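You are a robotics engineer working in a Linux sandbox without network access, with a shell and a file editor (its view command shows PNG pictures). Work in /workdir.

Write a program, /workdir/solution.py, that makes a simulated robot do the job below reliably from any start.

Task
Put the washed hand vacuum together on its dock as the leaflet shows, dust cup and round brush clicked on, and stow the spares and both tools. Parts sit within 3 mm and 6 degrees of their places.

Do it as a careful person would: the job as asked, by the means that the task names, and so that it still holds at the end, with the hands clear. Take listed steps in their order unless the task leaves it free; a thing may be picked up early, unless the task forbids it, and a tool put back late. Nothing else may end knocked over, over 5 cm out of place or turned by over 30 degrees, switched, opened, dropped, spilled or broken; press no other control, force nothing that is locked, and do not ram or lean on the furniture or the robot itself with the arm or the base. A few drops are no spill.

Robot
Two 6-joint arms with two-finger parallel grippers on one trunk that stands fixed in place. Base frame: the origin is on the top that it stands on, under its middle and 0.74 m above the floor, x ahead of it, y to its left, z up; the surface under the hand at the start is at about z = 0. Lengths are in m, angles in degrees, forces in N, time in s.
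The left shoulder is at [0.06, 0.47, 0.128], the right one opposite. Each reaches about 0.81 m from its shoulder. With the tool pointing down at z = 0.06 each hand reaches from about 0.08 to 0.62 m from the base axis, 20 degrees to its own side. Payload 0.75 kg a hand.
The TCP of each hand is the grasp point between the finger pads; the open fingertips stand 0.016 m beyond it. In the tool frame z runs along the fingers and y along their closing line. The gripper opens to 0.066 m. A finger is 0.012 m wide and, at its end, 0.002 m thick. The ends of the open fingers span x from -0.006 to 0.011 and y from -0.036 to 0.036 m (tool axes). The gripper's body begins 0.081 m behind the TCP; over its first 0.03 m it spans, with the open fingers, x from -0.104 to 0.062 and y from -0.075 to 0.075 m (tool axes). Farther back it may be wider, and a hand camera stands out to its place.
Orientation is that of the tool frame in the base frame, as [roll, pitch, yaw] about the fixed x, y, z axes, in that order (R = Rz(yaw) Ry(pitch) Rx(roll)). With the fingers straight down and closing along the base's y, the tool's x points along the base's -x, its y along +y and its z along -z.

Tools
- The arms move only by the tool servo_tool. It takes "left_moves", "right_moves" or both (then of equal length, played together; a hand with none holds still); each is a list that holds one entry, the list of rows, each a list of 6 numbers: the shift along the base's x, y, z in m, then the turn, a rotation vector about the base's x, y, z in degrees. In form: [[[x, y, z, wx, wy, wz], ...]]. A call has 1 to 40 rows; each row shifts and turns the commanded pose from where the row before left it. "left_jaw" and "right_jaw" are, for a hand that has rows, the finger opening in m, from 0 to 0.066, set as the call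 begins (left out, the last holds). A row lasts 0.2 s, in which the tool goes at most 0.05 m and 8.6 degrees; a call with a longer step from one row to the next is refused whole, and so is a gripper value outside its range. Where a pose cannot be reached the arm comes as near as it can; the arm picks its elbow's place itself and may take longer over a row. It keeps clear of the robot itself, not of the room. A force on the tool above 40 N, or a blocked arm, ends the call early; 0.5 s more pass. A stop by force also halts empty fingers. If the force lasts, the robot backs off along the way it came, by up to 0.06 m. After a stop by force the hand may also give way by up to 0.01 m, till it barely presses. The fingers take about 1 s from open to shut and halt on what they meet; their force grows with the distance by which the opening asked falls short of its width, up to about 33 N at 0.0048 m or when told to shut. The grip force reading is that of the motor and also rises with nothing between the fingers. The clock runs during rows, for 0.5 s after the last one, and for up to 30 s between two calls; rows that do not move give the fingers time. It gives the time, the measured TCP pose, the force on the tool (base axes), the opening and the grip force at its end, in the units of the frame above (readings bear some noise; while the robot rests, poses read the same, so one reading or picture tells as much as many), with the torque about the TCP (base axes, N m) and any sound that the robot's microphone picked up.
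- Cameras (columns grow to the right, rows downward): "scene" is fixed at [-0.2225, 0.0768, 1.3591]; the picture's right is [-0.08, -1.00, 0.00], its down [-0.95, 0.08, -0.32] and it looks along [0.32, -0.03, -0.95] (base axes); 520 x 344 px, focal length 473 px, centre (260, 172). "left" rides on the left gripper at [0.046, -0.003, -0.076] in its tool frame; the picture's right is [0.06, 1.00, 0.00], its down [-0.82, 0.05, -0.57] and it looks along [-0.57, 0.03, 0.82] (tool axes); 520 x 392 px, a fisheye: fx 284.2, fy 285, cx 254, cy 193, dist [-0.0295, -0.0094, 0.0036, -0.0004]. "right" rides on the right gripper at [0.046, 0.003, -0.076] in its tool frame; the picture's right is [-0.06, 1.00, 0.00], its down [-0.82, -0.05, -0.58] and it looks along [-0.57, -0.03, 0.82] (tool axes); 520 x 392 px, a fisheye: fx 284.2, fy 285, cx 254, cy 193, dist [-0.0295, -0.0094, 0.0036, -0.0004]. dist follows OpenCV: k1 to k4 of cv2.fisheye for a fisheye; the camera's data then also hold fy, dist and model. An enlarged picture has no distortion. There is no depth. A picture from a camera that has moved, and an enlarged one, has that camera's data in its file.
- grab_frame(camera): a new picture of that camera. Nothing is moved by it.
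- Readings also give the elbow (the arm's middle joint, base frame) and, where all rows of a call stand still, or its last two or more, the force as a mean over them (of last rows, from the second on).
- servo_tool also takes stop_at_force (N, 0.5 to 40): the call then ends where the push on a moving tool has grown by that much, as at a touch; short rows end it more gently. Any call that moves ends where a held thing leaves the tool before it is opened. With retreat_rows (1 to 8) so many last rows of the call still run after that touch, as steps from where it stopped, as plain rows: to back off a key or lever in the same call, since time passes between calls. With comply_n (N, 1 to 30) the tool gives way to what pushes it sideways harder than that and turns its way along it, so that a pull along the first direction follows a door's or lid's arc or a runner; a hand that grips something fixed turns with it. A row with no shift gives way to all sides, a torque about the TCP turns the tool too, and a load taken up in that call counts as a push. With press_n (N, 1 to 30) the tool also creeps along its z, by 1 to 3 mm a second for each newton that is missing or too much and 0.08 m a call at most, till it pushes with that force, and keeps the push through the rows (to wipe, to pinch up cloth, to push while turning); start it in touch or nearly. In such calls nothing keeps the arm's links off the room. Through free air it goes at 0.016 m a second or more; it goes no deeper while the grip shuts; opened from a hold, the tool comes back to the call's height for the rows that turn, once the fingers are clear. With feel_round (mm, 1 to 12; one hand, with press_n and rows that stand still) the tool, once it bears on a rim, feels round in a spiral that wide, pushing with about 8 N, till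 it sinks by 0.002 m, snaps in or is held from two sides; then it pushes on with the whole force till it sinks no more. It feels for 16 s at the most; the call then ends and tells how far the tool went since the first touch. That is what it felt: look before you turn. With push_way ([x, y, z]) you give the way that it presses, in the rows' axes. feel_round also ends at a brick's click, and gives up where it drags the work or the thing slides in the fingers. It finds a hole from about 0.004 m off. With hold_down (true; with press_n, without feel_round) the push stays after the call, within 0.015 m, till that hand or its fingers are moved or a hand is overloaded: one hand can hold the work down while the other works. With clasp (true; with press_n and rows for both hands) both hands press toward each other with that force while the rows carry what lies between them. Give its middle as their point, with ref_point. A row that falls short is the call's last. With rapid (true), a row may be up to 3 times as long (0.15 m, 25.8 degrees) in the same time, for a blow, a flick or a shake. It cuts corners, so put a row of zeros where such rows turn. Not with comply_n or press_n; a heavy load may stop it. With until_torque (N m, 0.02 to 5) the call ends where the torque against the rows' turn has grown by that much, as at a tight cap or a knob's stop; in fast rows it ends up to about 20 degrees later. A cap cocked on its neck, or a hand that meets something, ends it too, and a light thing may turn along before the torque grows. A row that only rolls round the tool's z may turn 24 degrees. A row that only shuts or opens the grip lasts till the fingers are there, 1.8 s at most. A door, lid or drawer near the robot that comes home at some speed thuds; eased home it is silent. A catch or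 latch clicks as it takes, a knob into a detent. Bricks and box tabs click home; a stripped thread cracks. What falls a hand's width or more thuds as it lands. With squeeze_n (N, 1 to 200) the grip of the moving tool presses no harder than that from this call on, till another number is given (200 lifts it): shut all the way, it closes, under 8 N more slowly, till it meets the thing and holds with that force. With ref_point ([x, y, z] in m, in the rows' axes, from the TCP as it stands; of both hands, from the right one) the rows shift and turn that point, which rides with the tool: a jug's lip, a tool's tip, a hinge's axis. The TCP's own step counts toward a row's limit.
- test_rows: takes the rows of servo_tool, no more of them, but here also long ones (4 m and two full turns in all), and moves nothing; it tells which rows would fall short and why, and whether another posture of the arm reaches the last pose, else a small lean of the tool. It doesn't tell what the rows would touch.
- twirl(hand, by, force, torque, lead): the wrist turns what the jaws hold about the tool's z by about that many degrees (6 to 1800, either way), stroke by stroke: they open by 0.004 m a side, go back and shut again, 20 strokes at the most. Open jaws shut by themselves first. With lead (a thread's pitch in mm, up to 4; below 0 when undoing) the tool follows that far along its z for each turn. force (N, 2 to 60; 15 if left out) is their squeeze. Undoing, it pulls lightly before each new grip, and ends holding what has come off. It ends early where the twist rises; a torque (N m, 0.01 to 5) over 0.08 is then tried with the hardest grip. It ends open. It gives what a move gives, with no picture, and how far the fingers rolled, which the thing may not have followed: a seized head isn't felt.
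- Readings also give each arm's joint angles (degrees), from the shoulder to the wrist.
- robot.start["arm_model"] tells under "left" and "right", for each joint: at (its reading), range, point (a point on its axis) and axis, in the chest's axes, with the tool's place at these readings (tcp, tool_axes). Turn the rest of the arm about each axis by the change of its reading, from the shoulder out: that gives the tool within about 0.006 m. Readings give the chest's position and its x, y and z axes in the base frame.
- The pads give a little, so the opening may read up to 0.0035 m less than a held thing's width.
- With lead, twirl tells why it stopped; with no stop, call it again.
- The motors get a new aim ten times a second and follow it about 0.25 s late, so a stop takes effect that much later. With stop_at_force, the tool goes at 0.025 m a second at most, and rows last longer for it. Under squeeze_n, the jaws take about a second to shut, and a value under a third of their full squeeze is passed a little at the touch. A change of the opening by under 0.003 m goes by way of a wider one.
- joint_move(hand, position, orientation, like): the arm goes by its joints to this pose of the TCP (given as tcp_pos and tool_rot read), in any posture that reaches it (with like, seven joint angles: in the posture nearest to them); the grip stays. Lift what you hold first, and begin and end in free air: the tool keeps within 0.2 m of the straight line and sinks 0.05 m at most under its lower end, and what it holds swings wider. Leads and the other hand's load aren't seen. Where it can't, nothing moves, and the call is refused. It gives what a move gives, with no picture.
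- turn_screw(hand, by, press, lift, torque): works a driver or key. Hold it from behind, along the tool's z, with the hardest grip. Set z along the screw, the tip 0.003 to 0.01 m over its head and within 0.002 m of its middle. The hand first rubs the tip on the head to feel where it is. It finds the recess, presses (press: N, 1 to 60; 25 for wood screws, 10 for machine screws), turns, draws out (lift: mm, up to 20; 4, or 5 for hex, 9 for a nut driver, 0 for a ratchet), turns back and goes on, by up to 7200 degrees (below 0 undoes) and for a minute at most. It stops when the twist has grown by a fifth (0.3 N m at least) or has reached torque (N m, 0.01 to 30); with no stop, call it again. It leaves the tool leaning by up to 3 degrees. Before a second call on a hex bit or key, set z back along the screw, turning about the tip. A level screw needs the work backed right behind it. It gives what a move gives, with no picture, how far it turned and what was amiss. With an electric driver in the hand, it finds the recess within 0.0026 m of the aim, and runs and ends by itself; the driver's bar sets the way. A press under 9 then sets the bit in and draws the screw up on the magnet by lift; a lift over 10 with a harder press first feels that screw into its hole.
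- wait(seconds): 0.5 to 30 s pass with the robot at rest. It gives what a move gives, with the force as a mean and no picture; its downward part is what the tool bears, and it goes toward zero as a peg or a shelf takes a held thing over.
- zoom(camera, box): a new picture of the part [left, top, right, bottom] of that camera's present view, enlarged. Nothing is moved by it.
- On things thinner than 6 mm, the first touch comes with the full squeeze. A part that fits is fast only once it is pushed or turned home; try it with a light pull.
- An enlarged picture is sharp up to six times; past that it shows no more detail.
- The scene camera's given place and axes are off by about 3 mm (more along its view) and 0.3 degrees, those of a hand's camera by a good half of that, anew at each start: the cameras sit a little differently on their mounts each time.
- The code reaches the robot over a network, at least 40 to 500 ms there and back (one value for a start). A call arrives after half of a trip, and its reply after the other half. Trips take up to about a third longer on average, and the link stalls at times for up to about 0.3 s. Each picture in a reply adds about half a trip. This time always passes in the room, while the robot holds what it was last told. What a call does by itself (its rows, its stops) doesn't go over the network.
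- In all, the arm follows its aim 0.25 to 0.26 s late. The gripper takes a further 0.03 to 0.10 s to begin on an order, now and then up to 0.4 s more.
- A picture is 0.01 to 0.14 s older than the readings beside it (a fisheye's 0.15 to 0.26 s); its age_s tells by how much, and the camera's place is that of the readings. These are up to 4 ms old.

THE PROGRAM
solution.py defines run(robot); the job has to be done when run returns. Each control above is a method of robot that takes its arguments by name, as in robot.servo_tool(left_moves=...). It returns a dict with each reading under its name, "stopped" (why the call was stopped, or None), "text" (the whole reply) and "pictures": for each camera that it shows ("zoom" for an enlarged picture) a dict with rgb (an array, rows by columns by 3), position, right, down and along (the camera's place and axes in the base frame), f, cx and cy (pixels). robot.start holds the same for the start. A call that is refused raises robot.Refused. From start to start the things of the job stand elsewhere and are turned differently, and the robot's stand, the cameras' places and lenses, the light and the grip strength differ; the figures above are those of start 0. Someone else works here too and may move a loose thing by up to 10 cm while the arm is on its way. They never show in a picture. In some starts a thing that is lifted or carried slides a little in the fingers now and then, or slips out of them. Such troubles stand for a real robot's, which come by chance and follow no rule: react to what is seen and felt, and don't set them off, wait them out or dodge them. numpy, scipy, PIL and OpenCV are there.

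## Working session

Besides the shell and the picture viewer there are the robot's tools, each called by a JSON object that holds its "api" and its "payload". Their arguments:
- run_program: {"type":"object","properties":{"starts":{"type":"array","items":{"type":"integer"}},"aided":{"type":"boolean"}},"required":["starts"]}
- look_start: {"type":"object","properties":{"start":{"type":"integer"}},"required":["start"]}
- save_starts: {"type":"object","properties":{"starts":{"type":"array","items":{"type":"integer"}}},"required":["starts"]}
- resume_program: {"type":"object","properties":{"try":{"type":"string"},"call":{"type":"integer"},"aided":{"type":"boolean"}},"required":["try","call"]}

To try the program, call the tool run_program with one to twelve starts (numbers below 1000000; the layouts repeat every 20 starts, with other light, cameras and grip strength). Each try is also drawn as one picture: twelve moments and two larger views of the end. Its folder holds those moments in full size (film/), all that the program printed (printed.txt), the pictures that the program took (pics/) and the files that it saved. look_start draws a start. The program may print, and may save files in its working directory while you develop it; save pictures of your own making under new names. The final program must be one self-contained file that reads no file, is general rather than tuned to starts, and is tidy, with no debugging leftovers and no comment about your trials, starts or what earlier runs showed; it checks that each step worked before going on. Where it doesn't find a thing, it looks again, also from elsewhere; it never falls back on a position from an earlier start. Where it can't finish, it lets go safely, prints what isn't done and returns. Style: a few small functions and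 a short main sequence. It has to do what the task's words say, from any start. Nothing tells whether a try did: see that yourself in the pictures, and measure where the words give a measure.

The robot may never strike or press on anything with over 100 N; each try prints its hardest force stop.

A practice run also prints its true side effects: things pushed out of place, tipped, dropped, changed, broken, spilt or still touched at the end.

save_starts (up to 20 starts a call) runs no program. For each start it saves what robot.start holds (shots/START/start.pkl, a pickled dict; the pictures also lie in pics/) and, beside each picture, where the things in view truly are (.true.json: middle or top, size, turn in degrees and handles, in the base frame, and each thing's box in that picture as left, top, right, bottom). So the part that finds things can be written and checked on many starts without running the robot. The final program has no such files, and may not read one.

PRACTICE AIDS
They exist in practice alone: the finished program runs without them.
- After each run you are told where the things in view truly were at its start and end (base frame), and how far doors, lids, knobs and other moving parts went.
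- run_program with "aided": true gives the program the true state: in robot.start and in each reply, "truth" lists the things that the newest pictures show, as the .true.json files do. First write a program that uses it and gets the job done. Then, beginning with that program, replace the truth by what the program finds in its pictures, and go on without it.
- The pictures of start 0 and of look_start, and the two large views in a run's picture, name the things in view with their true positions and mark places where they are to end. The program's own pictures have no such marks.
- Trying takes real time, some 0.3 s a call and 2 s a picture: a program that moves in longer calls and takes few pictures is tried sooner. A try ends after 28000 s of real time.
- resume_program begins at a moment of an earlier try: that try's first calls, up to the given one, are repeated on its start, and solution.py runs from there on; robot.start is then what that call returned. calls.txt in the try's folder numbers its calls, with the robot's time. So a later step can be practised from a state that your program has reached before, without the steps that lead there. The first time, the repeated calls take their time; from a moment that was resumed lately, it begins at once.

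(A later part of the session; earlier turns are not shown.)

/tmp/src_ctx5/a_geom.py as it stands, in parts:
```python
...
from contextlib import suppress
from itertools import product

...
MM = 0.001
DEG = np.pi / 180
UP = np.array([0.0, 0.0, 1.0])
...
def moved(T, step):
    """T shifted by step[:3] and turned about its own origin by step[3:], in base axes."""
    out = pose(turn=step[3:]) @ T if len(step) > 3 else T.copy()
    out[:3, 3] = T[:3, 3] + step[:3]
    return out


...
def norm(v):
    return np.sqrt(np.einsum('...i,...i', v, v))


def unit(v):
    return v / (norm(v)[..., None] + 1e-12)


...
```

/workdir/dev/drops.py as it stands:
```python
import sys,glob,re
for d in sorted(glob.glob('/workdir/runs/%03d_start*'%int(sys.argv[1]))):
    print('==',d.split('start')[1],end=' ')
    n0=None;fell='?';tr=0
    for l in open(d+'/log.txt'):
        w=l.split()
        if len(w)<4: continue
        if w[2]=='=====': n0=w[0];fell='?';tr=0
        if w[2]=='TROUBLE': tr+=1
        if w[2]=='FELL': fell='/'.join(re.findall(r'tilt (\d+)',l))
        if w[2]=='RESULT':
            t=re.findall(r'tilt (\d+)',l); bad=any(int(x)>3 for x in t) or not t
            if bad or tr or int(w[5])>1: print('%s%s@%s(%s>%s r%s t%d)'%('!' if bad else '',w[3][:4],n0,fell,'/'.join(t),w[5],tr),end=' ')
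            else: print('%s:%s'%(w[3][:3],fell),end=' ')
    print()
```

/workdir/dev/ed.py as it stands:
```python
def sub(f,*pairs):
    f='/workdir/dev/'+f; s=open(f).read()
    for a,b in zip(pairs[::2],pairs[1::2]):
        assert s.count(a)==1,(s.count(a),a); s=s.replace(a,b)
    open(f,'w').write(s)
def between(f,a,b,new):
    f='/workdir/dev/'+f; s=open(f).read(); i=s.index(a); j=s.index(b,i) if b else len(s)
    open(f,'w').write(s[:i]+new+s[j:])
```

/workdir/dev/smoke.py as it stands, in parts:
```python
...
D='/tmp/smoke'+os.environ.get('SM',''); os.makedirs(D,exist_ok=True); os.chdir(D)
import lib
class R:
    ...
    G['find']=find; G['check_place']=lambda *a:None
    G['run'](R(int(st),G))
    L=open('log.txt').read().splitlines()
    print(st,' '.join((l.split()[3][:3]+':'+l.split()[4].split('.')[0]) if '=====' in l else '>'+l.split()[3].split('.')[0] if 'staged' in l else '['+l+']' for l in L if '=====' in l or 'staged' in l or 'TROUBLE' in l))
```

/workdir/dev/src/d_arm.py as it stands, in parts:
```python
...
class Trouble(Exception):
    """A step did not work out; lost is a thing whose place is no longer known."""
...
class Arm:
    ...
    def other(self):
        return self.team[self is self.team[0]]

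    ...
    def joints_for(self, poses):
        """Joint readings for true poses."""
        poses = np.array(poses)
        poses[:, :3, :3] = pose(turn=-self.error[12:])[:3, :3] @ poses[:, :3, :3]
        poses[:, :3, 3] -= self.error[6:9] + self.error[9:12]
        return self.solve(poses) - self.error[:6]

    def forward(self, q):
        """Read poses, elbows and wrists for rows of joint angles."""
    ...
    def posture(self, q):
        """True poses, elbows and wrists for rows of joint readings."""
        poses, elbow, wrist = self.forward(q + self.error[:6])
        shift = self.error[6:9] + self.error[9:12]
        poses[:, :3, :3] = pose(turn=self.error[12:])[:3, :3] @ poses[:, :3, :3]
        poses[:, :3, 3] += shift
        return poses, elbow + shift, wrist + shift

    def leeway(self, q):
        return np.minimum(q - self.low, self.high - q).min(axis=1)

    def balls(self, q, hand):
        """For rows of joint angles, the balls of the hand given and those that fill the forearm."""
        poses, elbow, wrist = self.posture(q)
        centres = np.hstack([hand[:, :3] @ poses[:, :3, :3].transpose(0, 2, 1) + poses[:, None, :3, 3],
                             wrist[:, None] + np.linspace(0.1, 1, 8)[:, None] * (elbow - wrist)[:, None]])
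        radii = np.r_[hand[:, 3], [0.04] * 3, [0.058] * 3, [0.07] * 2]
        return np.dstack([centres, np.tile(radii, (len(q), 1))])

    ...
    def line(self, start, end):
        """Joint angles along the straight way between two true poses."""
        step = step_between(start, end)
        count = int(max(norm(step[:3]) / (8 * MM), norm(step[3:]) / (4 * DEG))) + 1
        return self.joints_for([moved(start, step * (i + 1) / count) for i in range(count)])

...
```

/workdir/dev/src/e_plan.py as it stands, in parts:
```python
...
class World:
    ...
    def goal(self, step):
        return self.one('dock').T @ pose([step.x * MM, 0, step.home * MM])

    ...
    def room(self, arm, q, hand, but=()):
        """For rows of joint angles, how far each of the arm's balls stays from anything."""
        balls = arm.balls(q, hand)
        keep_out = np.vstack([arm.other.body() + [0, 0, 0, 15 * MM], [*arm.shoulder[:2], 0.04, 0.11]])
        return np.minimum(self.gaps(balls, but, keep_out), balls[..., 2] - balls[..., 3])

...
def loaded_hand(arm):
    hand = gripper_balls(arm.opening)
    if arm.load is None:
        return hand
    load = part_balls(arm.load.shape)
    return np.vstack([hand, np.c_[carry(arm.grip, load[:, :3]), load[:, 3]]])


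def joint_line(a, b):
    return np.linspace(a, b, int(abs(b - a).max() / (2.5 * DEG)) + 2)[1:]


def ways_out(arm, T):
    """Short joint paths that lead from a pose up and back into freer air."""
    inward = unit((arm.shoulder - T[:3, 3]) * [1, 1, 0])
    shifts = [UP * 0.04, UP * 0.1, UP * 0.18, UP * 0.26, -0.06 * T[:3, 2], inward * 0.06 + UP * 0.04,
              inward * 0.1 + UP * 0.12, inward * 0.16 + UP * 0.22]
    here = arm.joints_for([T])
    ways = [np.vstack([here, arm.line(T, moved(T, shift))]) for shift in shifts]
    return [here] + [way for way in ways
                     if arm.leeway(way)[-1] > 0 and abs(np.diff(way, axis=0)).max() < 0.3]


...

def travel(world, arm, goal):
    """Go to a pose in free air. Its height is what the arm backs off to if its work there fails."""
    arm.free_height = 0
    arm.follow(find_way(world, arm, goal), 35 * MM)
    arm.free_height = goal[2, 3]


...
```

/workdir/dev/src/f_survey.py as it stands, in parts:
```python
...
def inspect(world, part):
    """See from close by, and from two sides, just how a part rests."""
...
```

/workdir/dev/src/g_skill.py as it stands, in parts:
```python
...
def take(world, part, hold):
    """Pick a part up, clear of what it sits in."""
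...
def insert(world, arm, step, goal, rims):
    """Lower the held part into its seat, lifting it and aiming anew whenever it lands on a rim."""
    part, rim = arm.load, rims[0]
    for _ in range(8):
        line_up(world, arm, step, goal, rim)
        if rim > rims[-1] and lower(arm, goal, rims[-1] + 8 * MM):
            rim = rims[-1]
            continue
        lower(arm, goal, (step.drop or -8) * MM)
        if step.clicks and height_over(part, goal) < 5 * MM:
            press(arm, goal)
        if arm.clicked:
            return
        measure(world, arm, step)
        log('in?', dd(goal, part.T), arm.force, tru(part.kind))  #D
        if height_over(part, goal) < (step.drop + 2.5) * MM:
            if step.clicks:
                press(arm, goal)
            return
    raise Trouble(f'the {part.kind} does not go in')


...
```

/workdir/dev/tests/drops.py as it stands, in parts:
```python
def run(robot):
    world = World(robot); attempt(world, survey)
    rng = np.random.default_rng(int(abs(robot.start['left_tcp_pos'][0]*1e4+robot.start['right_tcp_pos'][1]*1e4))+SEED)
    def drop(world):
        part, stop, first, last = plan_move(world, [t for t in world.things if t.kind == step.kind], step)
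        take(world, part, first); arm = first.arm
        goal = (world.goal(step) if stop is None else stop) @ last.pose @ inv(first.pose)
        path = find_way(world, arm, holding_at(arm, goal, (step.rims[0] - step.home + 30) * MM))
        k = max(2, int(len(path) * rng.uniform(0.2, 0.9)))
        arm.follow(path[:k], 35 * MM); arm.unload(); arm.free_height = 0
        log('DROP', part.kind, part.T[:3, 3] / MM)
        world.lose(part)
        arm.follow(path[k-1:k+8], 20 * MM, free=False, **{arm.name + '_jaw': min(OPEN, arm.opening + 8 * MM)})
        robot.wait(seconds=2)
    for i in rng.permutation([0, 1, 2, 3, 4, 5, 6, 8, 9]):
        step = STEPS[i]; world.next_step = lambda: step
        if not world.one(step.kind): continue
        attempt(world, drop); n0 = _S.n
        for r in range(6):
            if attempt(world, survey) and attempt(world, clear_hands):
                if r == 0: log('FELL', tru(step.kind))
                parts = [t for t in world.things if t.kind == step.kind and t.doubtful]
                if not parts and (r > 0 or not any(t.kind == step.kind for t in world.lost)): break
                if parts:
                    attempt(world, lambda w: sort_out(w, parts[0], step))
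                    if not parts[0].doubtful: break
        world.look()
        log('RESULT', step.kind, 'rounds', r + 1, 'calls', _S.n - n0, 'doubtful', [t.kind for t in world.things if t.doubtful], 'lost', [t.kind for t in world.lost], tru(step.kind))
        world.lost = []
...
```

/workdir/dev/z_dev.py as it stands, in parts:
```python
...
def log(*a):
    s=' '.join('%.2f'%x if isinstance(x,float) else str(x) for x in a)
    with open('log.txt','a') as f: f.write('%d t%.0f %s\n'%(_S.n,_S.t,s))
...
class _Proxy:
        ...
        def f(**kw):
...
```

```bash
cd /workdir/dev; export OPENBLAS_NUM_THREADS=1; cat mos.py | head -20; (timeout 280 python3 t_find.py before 16:20 16:22 16:23 > /tmp/a.txt 2>&1 & timeout 500 python3 t_find.py after 16:24 16:25 16:26 > /tmp/b.txt 2>&1; wait); cat /tmp/a.txt /tmp/b.txt
```

```text
from lib import *
class Mosaic:
    """Stand-in for the scene camera, from 36 tiles."""
    def __init__(s,r,tag):
        s.o=o=loadrun(r); k=[k for k in o['kept'] if k[1]==tag][0]; s.truth=k[2]; s.balls=k[3]; n=k[0]
        s.full=loadpic(o['png'][n]); s.reply=o['calls'][n-1][3]; s.count=0
        s.servo=[c[3] for c in o['calls'][:n] if c[1]=='servo_tool'][-1]
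        f=f'/tmp/mos_{r}_{tag}.png'
        if not os.path.exists(f):
            big=np.zeros((344*6,520*6,3),np.uint8); big[:]=cv2.resize(s.full['rgb'],None,fx=6,fy=6,interpolation=cv2.INTER_CUBIC)
            for i in range(n+1,n+37):
                p=loadpic(o['png'][i]); a=6*s.full['f']/p['f']
                M=np.array([[a,0,6*s.full['cx']-0.5-a*(p['cx']-0.5)],[0,a,6*s.full['cy']-0.5-a*(p['cy']-0.5)]])
                w=cv2.warpAffine(p['rgb'],M,big.shape[1::-1],flags=cv2.INTER_CUBIC,borderMode=cv2.BORDER_REPLICATE)
                m=cv2.warpAffine(np.ones(p['rgb'].shape[:2],np.float32),M,big.shape[1::-1])>0.2
                big[m]=(w[m]*(big[m].mean()/w[m].mean())).clip(0,255)
            cv2.imwrite(f,big)
        s.big=cv2.imread(f)
        s.start=pickle.load(open('/workdir/shots/%s/start.pkl'%r.split(':')[1],'rb'))
    def grab_frame(s,camera): return dict(pictures={camera:s.full})
16:20 before | lea 1.02 | doc 1.17 | mot 1.09 | bat 0.9 | uph 1.17 | fil 1.08 | fil 1.06 | dis 1.33 | bru 0.9 | cup 0.82 | cre 1.11 | gua 0.79 lost [] t 7 z 15
16:22 before | lea 1.21 | doc 1.05 | mot 0.92 | bat 0.91 | uph 1.17 | fil 0.98 | fil 0.97 | dis 1.2 | bru 0.8 | cup 0.89 | cre 1.09 | gua 0.95 lost [] t 7 z 14
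16:23 before | lea 1.15 | doc 1.15 | mot 1.07 | bat 0.86 | uph 1.15 | fil 1.06 | fil 1.02 | dis 1.19 | bru 0.93 | cup 0.92 | cre 1.13 | gua 0.8 lost [] t 7 z 15
16:24 before | lea 1.16 | doc 1.17 | mot 0.81 | bat 0.83 | uph 1.25 | fil 0.96 | fil 0.99 | dis 1.27 | bru 0.93 | cup 0.89 | cre 1.12 | gua 0.87 lost [] t 7 z 15
16:24 before doc 1.18/1.0 mot 0.82/1.0 bat 0.83/1.0 uph 1.24/1.0 fil 0.94/1.0 fil 0.98/1.0 dis 1.26/1.0 bru 0.94/1.0 cup 0.91/1.0 cre 1.10/1.0 gua 0.86/1.0 lost [] t 1 z 11
16:24 after doc 1.18/1.0 mot -0.35/1.0 bat 0.84/1.0 uph 1.25/1.0 fil -0.21/1.0 fil 0.99/1.0 dis 1.27/1.0 bru -0.33/1.0 cup 0.91/1.0 cre 1.13/1.0 gua 0.85/1.0 | mot 0.0 0.0 1.16 | fil 1.3 | bru 0.8 lost [] t 7 z 16
16:25 before | lea 1.21 | doc 1.15 | mot 0.99 | bat 1.07 | uph 1.2 | fil 1.0 | fil 1.01 | dis 1.33 | bru 0.98 | cup 0.79 | cre 1.05 | gua 0.86 lost [] t 7 z 14
16:25 before doc 1.07/1.0 mot 0.85/1.0 bat 1.07/1.0 uph 1.14/1.0 fil 0.99/1.0 fil 1.01/1.0 dis 1.34/1.0 bru 0.93/1.0 cup 0.77/0.9 cre 1.01/1.0 gua 0.86/1.0 lost [] t 1 z 11
16:25 after doc 1.07/1.0 mot 0.84/1.0 bat 1.06/1.0 uph 1.14/1.0 fil 1.00/1.0 fil 1.01/1.0 dis -0.31/1.0 bru 0.92/1.0 cup 0.76/0.9 cre -0.15/1.0 gua 0.85/1.0 | dis 1.21 | cre 1.16 lost [] t 7 z 13
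16:26 before | lea 1.12 | doc 1.13 | mot 1.06 | bat 0.72 | uph 1.27 | fil 1.01 | fil 1.0 | dis 1.17 | bru 0.8 | cup 0.83 | cre 1.01 | gua 0.88 lost [] t 7 z 13
16:26 before doc 1.14/1.0 mot 1.04/1.0 bat 0.72/1.0 uph 1.27/1.0 fil 1.01/1.0 fil 1.00/1.0 dis 1.15/1.0 bru 0.80/1.0 cup 0.83/1.0 cre 1.01/1.0 gua 0.88/1.0 lost [] t 1 z 11
16:26 after doc 1.14/1.0 mot 1.05/1.0 bat -0.39/1.0 uph 1.27/1.0 fil 0.99/1.0 fil 1.00/1.0 dis 1.16/1.0 bru -0.11/1.0 cup 0.84/1.0 cre 1.02/1.0 gua -0.38/1.0 | bat 0.91 | bru 0.84 | gua 0.83 BAD battery(11,7,0) lost [] t 9 z 15
```

```bash
cd /workdir/dev; export OPENBLAS_NUM_THREADS=1; sed -e "s#    G\['run'\](R(int(st),G))#    exec(open('/tmp/hook.py').read(),G); G['run'](R(int(st),G))#" smoke.py > /tmp/smoke_h.py; sed -i "s#^import lib#sys.path.insert(0,'/workdir/dev'); import lib#" /tmp/smoke_h.py
cat > /tmp/hook.py <<'E'
_fw=find_way
def find_way(world,arm,goal):
    try: return _fw(world,arm,goal)
    except Trouble:
        import inspect,sys
        print([f.function for f in inspect.stack(0)][:6], arm.name, 'from',arm.tool[:3,3],arm.q/DEG,'to',goal[:3,3],arm.joints_for([goal])/DEG,'other',arm.other.tool[:3,3],arm.other.q/DEG)
        hand=loaded_hand(arm); path=joint_line(arm.q,arm.joints_for([goal])[0])
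        r=world.room(arm,path,hand,[arm.load]); print(len(hand),r.min(1)/MM,r.argmin(1))
        i,j=np.unravel_index(r.argmin(),r.shape); print(arm.balls(path,hand)[i,j], [(t.kind,t.T[:2,3]) for t in world.things])
        raise SystemExit
E
for s in 9 15 16; do timeout 200 python3 /tmp/smoke_h.py $s; grep way /tmp/smoke/log.txt | tail -1; done
```

```text
['find_way', 'travel', 'set_down', 'advance', 'attempt', 'run'] left from [0.23 0.33 0.09] [-35.37 -22.12 138.47  -5.24  43.86  13.8 ] to [ 0.14 -0.12  0.09] [[-83.24  49.09  51.15   3.25  59.74  -9.37]] other [ 0.43 -0.55  0.23] [-11.96  14.93  74.21  -0.01  90.61   0.04]
64 [ 36.65  42.29  47.57  50.    50.    50.    50.    50.    46.69  44.24  42.95  39.32  37.96  38.89  34.79  24.97  15.1    0.69 -13.81 -27.82 -35.39 -29.82 -42.28 -46.42 -39.81 -27.68 -18.43 -10.28
  -2.57   7.84  15.03  11.65  14.02  23.28  25.8 ] [59 59 59 48 48 48 48 48 59 59 59 59 59 59 57 57 24 24 24 24 16 48 48 48 49 49 46 46 47 47 59 59 59 59 59]
[0.23 0.05 0.25 0.04] [('leaflet', array([0.52, 0.12])), ('dock', array([0.24, 0.04])), ('motor', array([0.24, 0.04])), ('battery', array([ 0.24, -0.02])), ('upholstery', array([0.09, 0.02])), ('filter', array([0.23, 0.33])), ('filter', array([0.24, 0.04])), ('disc', array([0.24, 0.04])), ('brush', array([0.24, 0.04])), ('cup', array([0.24, 0.04])), ('crevice', array([ 0.36, -0.  ])), ('guard', array([0.24, 0.04]))]
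calls 319 sim 274 real 8 cpu 8
319 t274 way 40 40 43.88
['find_way', 'travel', 'set_down', 'advance', 'attempt', 'run'] left from [0.49 0.04 0.14] [-48.98  57.96  24.42  12.    81.34 -37.12] to [0.24 0.12 0.14] [[-66.42   8.92 101.8    9.28  50.68 -26.15]] other [ 0.43 -0.55  0.23] [-11.85  16.67  72.29   0.    93.21  -0.  ]
64 [ 23.48  15.34   7.05  -1.38  -9.97 -18.69 -27.55 -28.39 -29.19 -26.38 -17.93  -8.92 -16.77 -16.62 -16.51 -16.58 -10.16  -1.42   6.85  14.82  18.24  18.34  20.4   24.13  29.13  35.03  39.96  37.55
  34.94  32.12  29.11] [40 40 40 40 40 40 40 40 32 32 32 32 59 59 59 59 59 59 59 59 59 59 59 59 59 59 59 59 59 59 59]
[ 0.38 -0.02  0.25  0.02] [('leaflet', array([ 0.63, -0.01])), ('dock', array([ 0.38, -0.02])), ('motor', array([ 0.38, -0.02])), ('battery', array([0.38, 0.05])), ('upholstery', array([ 0.48, -0.09])), ('filter', array([0.38, 0.1 ])), ('filter', array([ 0.38, -0.02])), ('disc', array([ 0.38, -0.02])), ('brush', array([ 0.38, -0.02])), ('cup', array([ 0.38, -0.02])), ('crevice', array([0.49, 0.03])), ('guard', array([ 0.38, -0.02]))]
calls 396 sim 324 real 22 cpu 23
396 t324 way 9 9 43.87
['find_way', 'travel', 'bring_over', 'seat', 'advance', 'attempt'] left from [ 0.39 -0.12  0.1 ] [-64.59  56.03  43.41  18.2   43.47 -28.6 ] to [0.4  0.18 0.12] [[-24.23  24.89  91.76 -45.28  62.12  99.57]] other [ 0.43 -0.55  0.23] [-11.98  14.89  74.22   0.01  90.62  -0.01]
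64 [ 18.73  17.43  16.21  15.07  12.57   5.5   -1.03  -6.77 -11.32 -14.13 -14.87 -15.18 -15.59 -16.12 -19.14 -26.1  -32.91 -39.45 -40.29 -39.55 -38.82 -40.6  -40.09 -39.05 -34.71 -29.33 -28.99 -33.95
 -35.62 -34.12 -36.47 -37.79 -33.06 -30.56 -32.06 -29.59 -24.95 -19.55 -17.12 -16.96 -16.23 -14.74 -12.84 -10.61  -8.11  -5.42  -2.57   0.4    3.45   5.65   7.79  10.  ] [59 59 59 59 59 59 59 59 59 59 59 59 59 59 64 64 64 64 64 64 64 51 51 51 51 51 42 42 42 41 33 33 33 24 24 24 24 24 63 63 63 63 63 63 63 63 63 63 63 59 59 59]
[0.4  0.1  0.27 0.04] [('leaflet', array([0.58, 0.04])), ('dock', array([0.38, 0.11])), ('motor', array([0.38, 0.11])), ('battery', array([ 0.39, -0.12])), ('upholstery', array([ 0.35, -0.23])), ('filter', array([0.14, 0.26])), ('filter', array([0.38, 0.11])), ('disc', array([0.38, 0.11])), ('brush', array([0.38, 0.11])), ('cup', array([0.38, 0.11])), ('crevice', array([ 0.23, -0.12])), ('guard', array([0.38, 0.11]))]
calls 332 sim 279 real 13 cpu 13
332 t279 way 35 35 31.57
```

```bash
cd /workdir/dev; export OPENBLAS_NUM_THREADS=1; cat > /tmp/hook.py <<'E'
_fw=find_way
def find_way(world,arm,goal):
    try: return _fw(world,arm,goal)
    except Trouble:
        hand=loaded_hand(arm); print(arm.lengths,arm.low/DEG,arm.high/DEG)
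        for T in (arm.tool,goal):
            for w in ways_out(arm,T):
                r=world.room(arm,w,hand,[arm.load]); print((arm.posture(w[-1:])[0][0]-T)[:3,3], w[-1]/DEG, round(r.min()/MM), r.min(0).argmin())
            print()
        raise SystemExit
E
for s in 9 15 16; do timeout 200 python3 /tmp/smoke_h.py $s; grep way /tmp/smoke/log.txt | tail -1; done
```

```text
[0.31 0.3  0.2 ] [-175.    -92.78   12.   -175.      6.   -175.  ] [175.    81.22 166.73 175.   126.   175.  ]
[ 0. -0.  0.] [-35.37 -22.12 138.47  -5.24  43.86  13.8 ] 31 59
[-0.   -0.    0.04] [-35.37 -26.06 132.42  -4.5   53.8   12.68] 31 59
[ 0.  -0.   0.1] [-35.37 -28.55 122.07  -3.95  66.61  11.59] 31 59
[ 0.   -0.    0.18] [-35.37 -27.51 106.17  -3.67  81.44  10.57] 31 59
[-0.    0.    0.26] [-35.37 -22.82  87.49  -3.64  95.4    9.68] 31 59
[-0.01  0.01  0.06] [-33.75 -31.97 132.13  -4.81  60.11  13.96] 31 59
[-0.05  0.04  0.04] [-33.3  -41.81 139.08  -4.85  63.03  14.19] 31 59
[-0.08  0.06  0.12] [-29.39 -50.67 125.99  -5.64  85.23  16.15] 31 59

[0. 0. 0.] [-83.24  49.09  51.15   3.25  59.74  -9.37] 26 59
[0.   0.   0.04] [-83.24  47.85  45.64   3.06  66.48  -8.95] 26 59
[0.  0.  0.1] [-83.24  48.55  32.9    2.86  78.49  -8.3 ] 26 59
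[-0.01  0.02  0.06] [-83.57  42.5   51.74   3.2   65.74  -9.36] 26 59
[-0.01  0.06  0.04] [-83.36  34.54  68.02   3.38  57.43  -9.66] 26 59
[-0.01  0.1   0.12] [-83.46  24.36  67.95   3.11  67.67  -9.12] 23 47
[-0.02  0.16  0.22] [-83.65  13.93  62.69   2.96  83.35  -8.46] 26 47

calls 319 sim 274 real 8 cpu 8
319 t274 way 40 40 43.88
[0.31 0.3  0.2 ] [-175.    -92.74   12.   -175.      6.   -175.  ] [175.    81.26 166.71 175.   126.   175.  ]
[ 0. -0. -0.] [-48.98  57.96  24.42  12.    81.34 -37.12] 31 40
[-0.02  0.    0.06] [-50.29  55.73  17.6   12.22  90.46 -36.47] 6 40
[-0.04  0.04  0.04] [-49.45  40.03  48.53  12.4   75.4  -38.91] 6 40
[-0.07  0.07  0.12] [-49.82  32.21  45.71  12.13  85.88 -37.  ] 5 40
[-0.11  0.11  0.22] [-50.52  26.08  34.68  12.61 102.79 -33.97] 5 40

[-0.  0. -0.] [-66.42   8.92 101.8    9.28  50.68 -26.15] 29 59
[-0.    0.    0.04] [-66.42   6.68  96.37   8.44  58.26 -24.7 ] 29 59
[-0.   0.   0.1] [-66.42   5.2   86.44   7.65  69.56 -22.93] 29 59
[ 0.   -0.    0.18] [-66.42   6.77  69.29   7.2   85.01 -20.87] 29 59
[ 0.   -0.    0.26] [-66.42  13.69  44.35   7.36 102.89 -18.59] 29 59
[-0.01  0.01  0.06] [-67.81   2.53  97.69   8.69  61.26 -25.77] 29 59
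[-0.03  0.05  0.04] [-67.23  -4.49 107.81   8.76  58.1  -25.67] 29 59
[-0.05  0.09  0.12] [-68.01 -13.55 100.06   7.95  74.85 -23.84] 29 59
[-0.07  0.14  0.22] [-69.85 -19.84  84.67   8.31  96.57 -22.56] 29 59

calls 396 sim 324 real 22 cpu 23
396 t324 way 9 9 43.87
[0.31 0.3  0.2 ] [-175.    -92.78   12.   -175.      6.   -175.  ] [175.    81.22 166.74 175.   126.   175.  ]
[0. 0. 0.] [-64.59  56.03  43.41  18.2   43.47 -28.6 ] 20 59
[ 0.   -0.    0.04] [-64.59  54.75  38.07  16.35  49.78 -25.91] 20 59
[-0.   0.   0.1] [-64.59  55.96  24.35  14.1   61.87 -21.94] 20 59
[-0.03  0.03  0.05] [-66.02  45.22  53.97  19.28  44.16 -30.43] 20 59
[-0.03  0.05  0.04] [-65.03  40.4   63.39  20.2   39.5  -31.39] 20 59
[-0.05  0.09  0.12] [-65.4   29.46  65.34  17.46  48.14 -27.69] 20 59
[-0.08  0.14  0.22] [-66.09  17.76  62.7   15.13  62.09 -23.6 ] 20 59

[0. 0. 0.] [-24.23  24.89  91.76 -45.28  62.12  99.57] 10 59
[-0.    0.    0.04] [-24.23  21.91  87.73 -42.96  67.16  94.17] 10 59
[ 0.  -0.   0.1] [-24.23  19.08  79.77 -40.51  75.23  86.59] 10 59
[0.   0.   0.18] [-24.23  18.67  64.99 -38.97  86.94  76.77] 10 59
[ 0.   -0.    0.26] [-24.23  23.47  42.46 -39.73 100.69  65.53] 10 59
[0.01 0.04 0.05] [-18.7   20.42  88.6  -42.41  71.15  97.82] 10 59
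[-0.05  0.04  0.04] [-21.36  11.92 100.96 -43.68  66.64  98.69] 10 59
[-0.08  0.07  0.12] [-18.86   0.92  97.38 -40.52  79.09  90.36] 10 59
[-0.12  0.1   0.22] [-13.7   -8.89  87.34 -40.39  97.58  81.46] 10 59

calls 332 sim 279 real 13 cpu 13
332 t279 way 35 35 31.57
```

```bash
cd /workdir/runs; ls | tail -30 | tr '\n' ' '; cat 018*/log.txt 019*/log.txt | grep " way " | awk '{v=$6; b=(v<=0)?0:(v<=2)?2:(v<=5)?5:(v<=10)?10:(v<=15)?15:99; h[b]++} END{for(k in h) print k,h[k]}' | sort -n
```

```text
016_start24 016_start25 016_start26 016_start27 016_start28 016_start49 018_start0 018_start10 018_start11 018_start21 018_start3 018_start5 018_start6 018_start9 019_start100 019_start101 019_start102 019_start103 019_start104 019_start105 019_start106 019_start107 019_start108 019_start109 019_start110 019_start111 020_start100 020_start101 020_start102 020_start103 0 1844
2 7
5 3
10 1
99 1
```

```bash
cd /workdir/dev; export OPENBLAS_NUM_THREADS=1; cp -r src /tmp/src_ctx6; python3 - <<'E'
import sys; sys.path.insert(0,'.')
from ed import *
between('src/e_plan.py','def ways_out(arm, T):','def travel(world, arm, goal):','''def ways_out(arm, q):
    """Short joint paths that lead from a posture up and back into freer air."""
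    T = arm.posture(q[None])[0][0]
    inward = unit((arm.shoulder - T[:3, 3]) * [1, 1, 0])
    shifts = [UP * 0.04, UP * 0.1, UP * 0.18, UP * 0.26, -0.06 * T[:3, 2], inward * 0.06 + UP * 0.04,
              inward * 0.1 + UP * 0.12, inward * 0.16 + UP * 0.22]
    ways = [np.vstack([q, arm.line(T, moved(T, shift))]) for shift in shifts]
    return [q[None]] + [way for way in ways if arm.leeway(way)[-1] > 0 and abs(np.diff(way, axis=0)).max() < 0.3]


def detours(ends, outs, ins, clear):
    """Joint paths that come of growing the ways from both ends toward random postures till they meet."""
    draws = np.random.default_rng(0).uniform([0, -0.4, -0.6, 0.35], [1, 0.4, 0.8, 1.9], (200, 4))
    for share, swing, lift, elbow in draws:
        via = ends[0] + share * (ends[1] - ends[0])
        via[[0, 1, 2, 4]] = via[0] + swing, lift, elbow, np.clip(via[[1, 2, 4]].sum() - lift - elbow, 0.3, 2)
        for ways in (outs, ins):
            way = min(ways, key=lambda way: norm(way[-1] - via))
            piece = joint_line(way[-1], via)
            ways.append(np.vstack([way, piece[np.minimum.accumulate(clear(piece))]]))
        if np.allclose(outs[-1][-1], ins[-1][-1]):
            yield np.vstack([outs[-1], ins[-1][::-1]])


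def find_way(world, arm, goal):
    """A short joint path to a pose that keeps clear of everything."""
    hand = loaded_hand(arm)
    ends = np.vstack([arm.q, arm.joints_for([goal])])
    at_ends, room_at_ends = arm.balls(ends, hand), world.room(arm, ends, hand, [arm.load])

    def clear(path):
        away = norm(arm.balls(path, hand) - at_ends[:, None])
        wanted = (room_at_ends[:, None] - 3 * MM + 0.1 * away).min(axis=0).clip(None, 30 * MM)
        return np.all(world.room(arm, path, hand, [arm.load]) >= wanted - less, axis=1)

    def length(path):
        return norm(np.diff(arm.forward(path)[0][:, :3, 3], axis=0)).sum()

    for less in (0, 5 * MM, 15 * MM):
        outs, ins = ([way for way in ways_out(arm, q) if clear(way).all()] for q in ends)
        paths = [np.vstack([a, joint_line(a[-1], b[-1]), b[::-1]]) for a in outs for b in ins]
        for path in chain(sorted(paths, key=length), detours(ends, outs, ins, clear)):
            if clear(path).all():
                log('way', len(outs), len(paths), less / MM, length(path), 'DETOUR' * all(path is not p for p in paths))  #D
                return path
    raise Trouble('there is no clear way')


''')
sub('src/a_geom.py','from itertools import product','from itertools import chain, product')
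sub('smoke.py',"or 'TROUBLE' in l))","or 'TROUBLE' in l or 'DETOUR' in l))")
E
python3 build.py dev; (SM=a timeout 550 python3 smoke.py 9 15 20 21 22 23 24 25 26 27 28 > /tmp/a.txt 2>&1 &  SM=b timeout 550 python3 smoke.py 16 30 31 32 33 34 35 36 37 38 39 49 > /tmp/b.txt 2>&1; wait); cat /tmp/a.txt /tmp/b.txt | grep -v "^The hand\|^calls\|^Setback" | cut -c1-300
```

```text
1846 lines
9 mot:0 dis:0 fil:0 gua:0 cup:0 bru:1 bat:4 fil:12 >3 [319 t274 way 9 40 0.00 1.60 DETOUR] [334 t292 way 6 30 0.00 1.59 DETOUR] fil:0 cre:3 uph:0
15 mot:0 dis:1 fil:0 gua:1 cup:3 bru:1 bat:24 >4 bat:2 fil:0 cre:inf >7 [396 t324 way 11 9 0.00 0.62 DETOUR] cre:2 uph:2
20 mot:0 dis:0 fil:0 gua:2 cup:1 bru:2 bat:23 >7 bat:5 >5 fil:0 cre:3 uph:0
21 mot:0 dis:0 fil:0 gua:1 cup:0 bru:1 bat:39 >5 bat:2 fil:0 cre:3 uph:0
22 mot:0 dis:5 >2 dis:0 fil:0 gua:0 cup:0 bru:4 bat:3 fil:0 cre:2 uph:0
23 mot:0 dis:2 fil:0 gua:0 cup:3 bru:1 bat:3 fil:0 cre:3 uph:0
24 mot:0 dis:0 fil:0 gua:0 cup:1 bru:1 bat:3 fil:4 cre:13 >4 cre:1 uph:1
25 mot:0 dis:1 fil:0 gua:1 cup:1 bru:0 bat:inf >5 bat:2 fil:0 cre:2 uph:0
26 mot:0 dis:0 fil:0 gua:0 cup:1 bru:0 bat:3 fil:0 cre:3 uph:0
27 mot:0 dis:0 fil:0 gua:0 cup:1 bru:1 bat:inf >5 bat:2 fil:0 cre:3 uph:0
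28 mot:0 dis:4 fil:2 gua:1 cup:3 bru:1 bat:25 >4 bat:1 fil:0 cre:3 uph:0
16 mot:0 dis:inf >3 dis:0 fil:0 gua:0 cup:0 bru:0 bat:inf >5 bat:2 [332 t279 way 7 30 0.00 1.70 DETOUR] fil:0 cre:2 uph:0
30 mot:0 dis:0 fil:0 gua:0 cup:0 bru:1 bat:3 fil:0 cre:3 uph:0
31 mot:0 dis:0 fil:0 gua:1 cup:0 bru:0 bat:inf >5 bat:2 fil:0 cre:12 >4 cre:2 uph:0
32 mot:0 dis:0 fil:0 gua:0 cup:0 bru:0 bat:5 >5 bat:2 fil:0 cre:2 uph:0
33 mot:0 dis:0 fil:0 gua:8 >3 gua:0 cup:0 bru:4 bat:3 fil:0 cre:2 uph:0
34 mot:0 dis:0 fil:0 gua:0 cup:1 bru:0 bat:inf >7 [278 t233 way 7 8 0.00 1.95 DETOUR] bat:2 fil:5 cre:3 uph:0
35 mot:0 dis:1 fil:0 gua:1 cup:3 bru:1 bat:24 >4 bat:2 fil:0 cre:inf >7 [396 t324 way 11 9 0.00 0.62 DETOUR] cre:2 uph:2
36 mot:0 dis:inf >3 dis:0 fil:0 gua:0 cup:0 bru:0 bat:inf >5 bat:2 [332 t279 way 7 30 0.00 1.70 DETOUR] fil:0 cre:2 uph:0
37 mot:0 dis:0 fil:0 gua:0 cup:0 bru:0 bat:inf >6 bat:2 [304 t260 way 8 35 0.00 1.69 DETOUR] fil:0 cre:2 uph:0
38 mot:0 dis:1 fil:0 gua:0 cup:2 bru:1 bat:22 >6 bat:3 fil:0 cre:3 uph:0
39 mot:0 dis:1 fil:0 gua:1 cup:3 bru:1 bat:27 >4 bat:2 fil:0 cre:3 uph:0
49 mot:0 dis:0 fil:0 gua:0 cup:0 bru:1 bat:4 fil:12 >3 [318 t275 way 9 40 0.00 1.60 DETOUR] [333 t293 way 6 30 0.00 1.59 DETOUR] fil:0 cre:3 uph:0
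```

```bash
cd /workdir/dev; export OPENBLAS_NUM_THREADS=1; python3 - <<'E'
import sys; sys.path.insert(0,'.')
from ed import *
sub('src/e_plan.py','def detours(ends, outs, ins, clear):','''def shortened(path, clear):
    for shares in np.sort(np.random.default_rng(0).random((80, 2))):
        first, last = (shares * len(path)).astype(int)
        piece = joint_line(path[first], path[last])
        if clear(piece).all():
            path = np.vstack([path[:first + 1], piece, path[last + 1:]])
    return path


def detours(ends, outs, ins, clear):''','yield np.vstack([outs[-1], ins[-1][::-1]])','yield shortened(np.vstack([outs[-1], ins[-1][::-1]]), clear)')
sub('tests/drops.py',"        take(world, part, first); arm","        if first is None or part.doubtful: return\n        take(world, part, first); arm","range(6)","range(8)")
E
python3 build.py dev; (SM=a timeout 550 python3 smoke.py 9 15 > /tmp/a.txt 2>&1 &  SM=b timeout 550 python3 smoke.py 16 34 37 > /tmp/b.txt 2>&1; wait); cat /tmp/a.txt /tmp/b.txt | grep -v "^The hand\|^calls\|^Setback" | cut -c1-300; cat stats.py knocks.py lg
```

```text
1855 lines
9 mot:0 dis:0 fil:0 gua:0 cup:0 bru:1 bat:4 fil:12 >3 [319 t274 way 9 40 0.00 0.80 DETOUR] [333 t288 way 6 30 0.00 0.95 DETOUR] fil:0 cre:3 uph:0
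15 mot:0 dis:1 fil:0 gua:1 cup:3 bru:1 bat:24 >4 bat:2 fil:0 cre:inf >7 [396 t324 way 11 9 0.00 0.35 DETOUR] cre:2 uph:2
16 mot:0 dis:inf >3 dis:0 fil:0 gua:0 cup:0 bru:0 bat:inf >5 bat:2 [332 t279 way 7 30 0.00 0.71 DETOUR] fil:0 cre:2 uph:0
34 mot:0 dis:0 fil:0 gua:0 cup:1 bru:0 bat:inf >7 [278 t233 way 7 8 0.00 0.36 DETOUR] bat:2 fil:5 cre:3 uph:0
37 mot:0 dis:0 fil:0 gua:0 cup:0 bru:0 bat:inf >6 bat:2 [304 t260 way 8 35 0.00 0.74 DETOUR] fil:0 cre:2 uph:0
import sys,glob,re,collections,numpy as np
S=collections.defaultdict(list)
for r in sys.argv[1:]:
  for d in sorted(glob.glob('/workdir/runs/%03d_start*'%int(r))):
    kind=None
    for l in open(d+'/log.txt'):
        w=l.split()
        if len(w)<4: continue
        if w[2]=='=====': kind=w[3]
        elif w[2] in('grip','watch'): S[w[2],kind].append(float(w[3]))
        elif w[2]=='sight': S['sight',w[4]].append(float(w[5]))
for k in sorted(S,key=str): print(k,len(S[k]),np.round(np.percentile(S[k],[0,3,10,25,50,90]),2))
import sys,glob,pickle,numpy as np
NAMES={'charging dock':'dock','motor unit':'motor','scent disc':'disc','pleated filter':'filter','mesh guard':'guard','spare battery':'battery','crevice tool':'crevice','upholstery tool':'upholstery','dust cup':'cup','round dusting brush':'brush','leaflet':'leaflet'}
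for d in sorted(glob.glob('/workdir/runs/%03d_start*'%int(sys.argv[1]))):
    o=pickle.load(open(d+'/out.pkl','rb')); L=[l.split() for l in open(d+'/log.txt') if l[0].isdigit()]
    cur=[(int(w[0]),w[3]) for w in L if w[2] in('=====','fetch')]; drops=[int(w[0]) for w in L if w[2]=='DROP' or 'slipped' in w]
    last={}; out=[]
    for n,name,kw,r in o['calls']:
        if name=='servo_tool': continue
        for t in r.get('truth') or []:
            k=NAMES[t['name']]; c=np.array(t['centre']); S=last.setdefault(k,[])
            near=min(S,key=lambda s:np.linalg.norm(s[0]-c),default=None)
            if near is not None and np.linalg.norm(near[0]-c)<0.006: near[0],near[1]=c,n; continue
            if len(S)<1+(k=='filter'): S.append([c,n]); continue
            if k=='filter': near=min(S,key=lambda s:(any(np.linalg.norm(s[0]-x['centre'])<0.006 for x in r['truth']),np.linalg.norm(s[0]-c)))
            kinds=[x for m,x in cur if m<=near[1]][-1:]+[x for m,x in cur if near[1]<m<=n]
            if k not in kinds: out.append('%s %d-%d by %s%s %dmm t%d'%(k,near[1],n,'/'.join(kinds),' (drop)' if any(near[1]-3<=x<=n for x in drops) else '',np.linalg.norm(near[0]-c)*1000,t['tilt']))
            near[0],near[1]=c,n
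    print(d.split('start')[1],'; '.join(out))
#!/bin/bash
# lg RUN:START from to [pattern]
r=${1%:*}; s=${1#*:}; f=/workdir/runs/$(printf %03d $r)_start$s/log.txt
awk -v a=${2:-0} -v b=${3:-99999} '$1+0>=a && $1+0<=b' $f | grep -E "${4:-.}" | grep -vE "${5:-follow| way }" | sed -E 's/  +/ /g; s/\[ /[/g; s/ \]/]/g; s/ t[0-9]+ / /; s/([0-9]\.[0-9])[0-9]([] ])/\1\2/3g' | sed -E '/sight|grip|watch/ s/\] \[[^]]*\]/]/' | cut -c1-170
```

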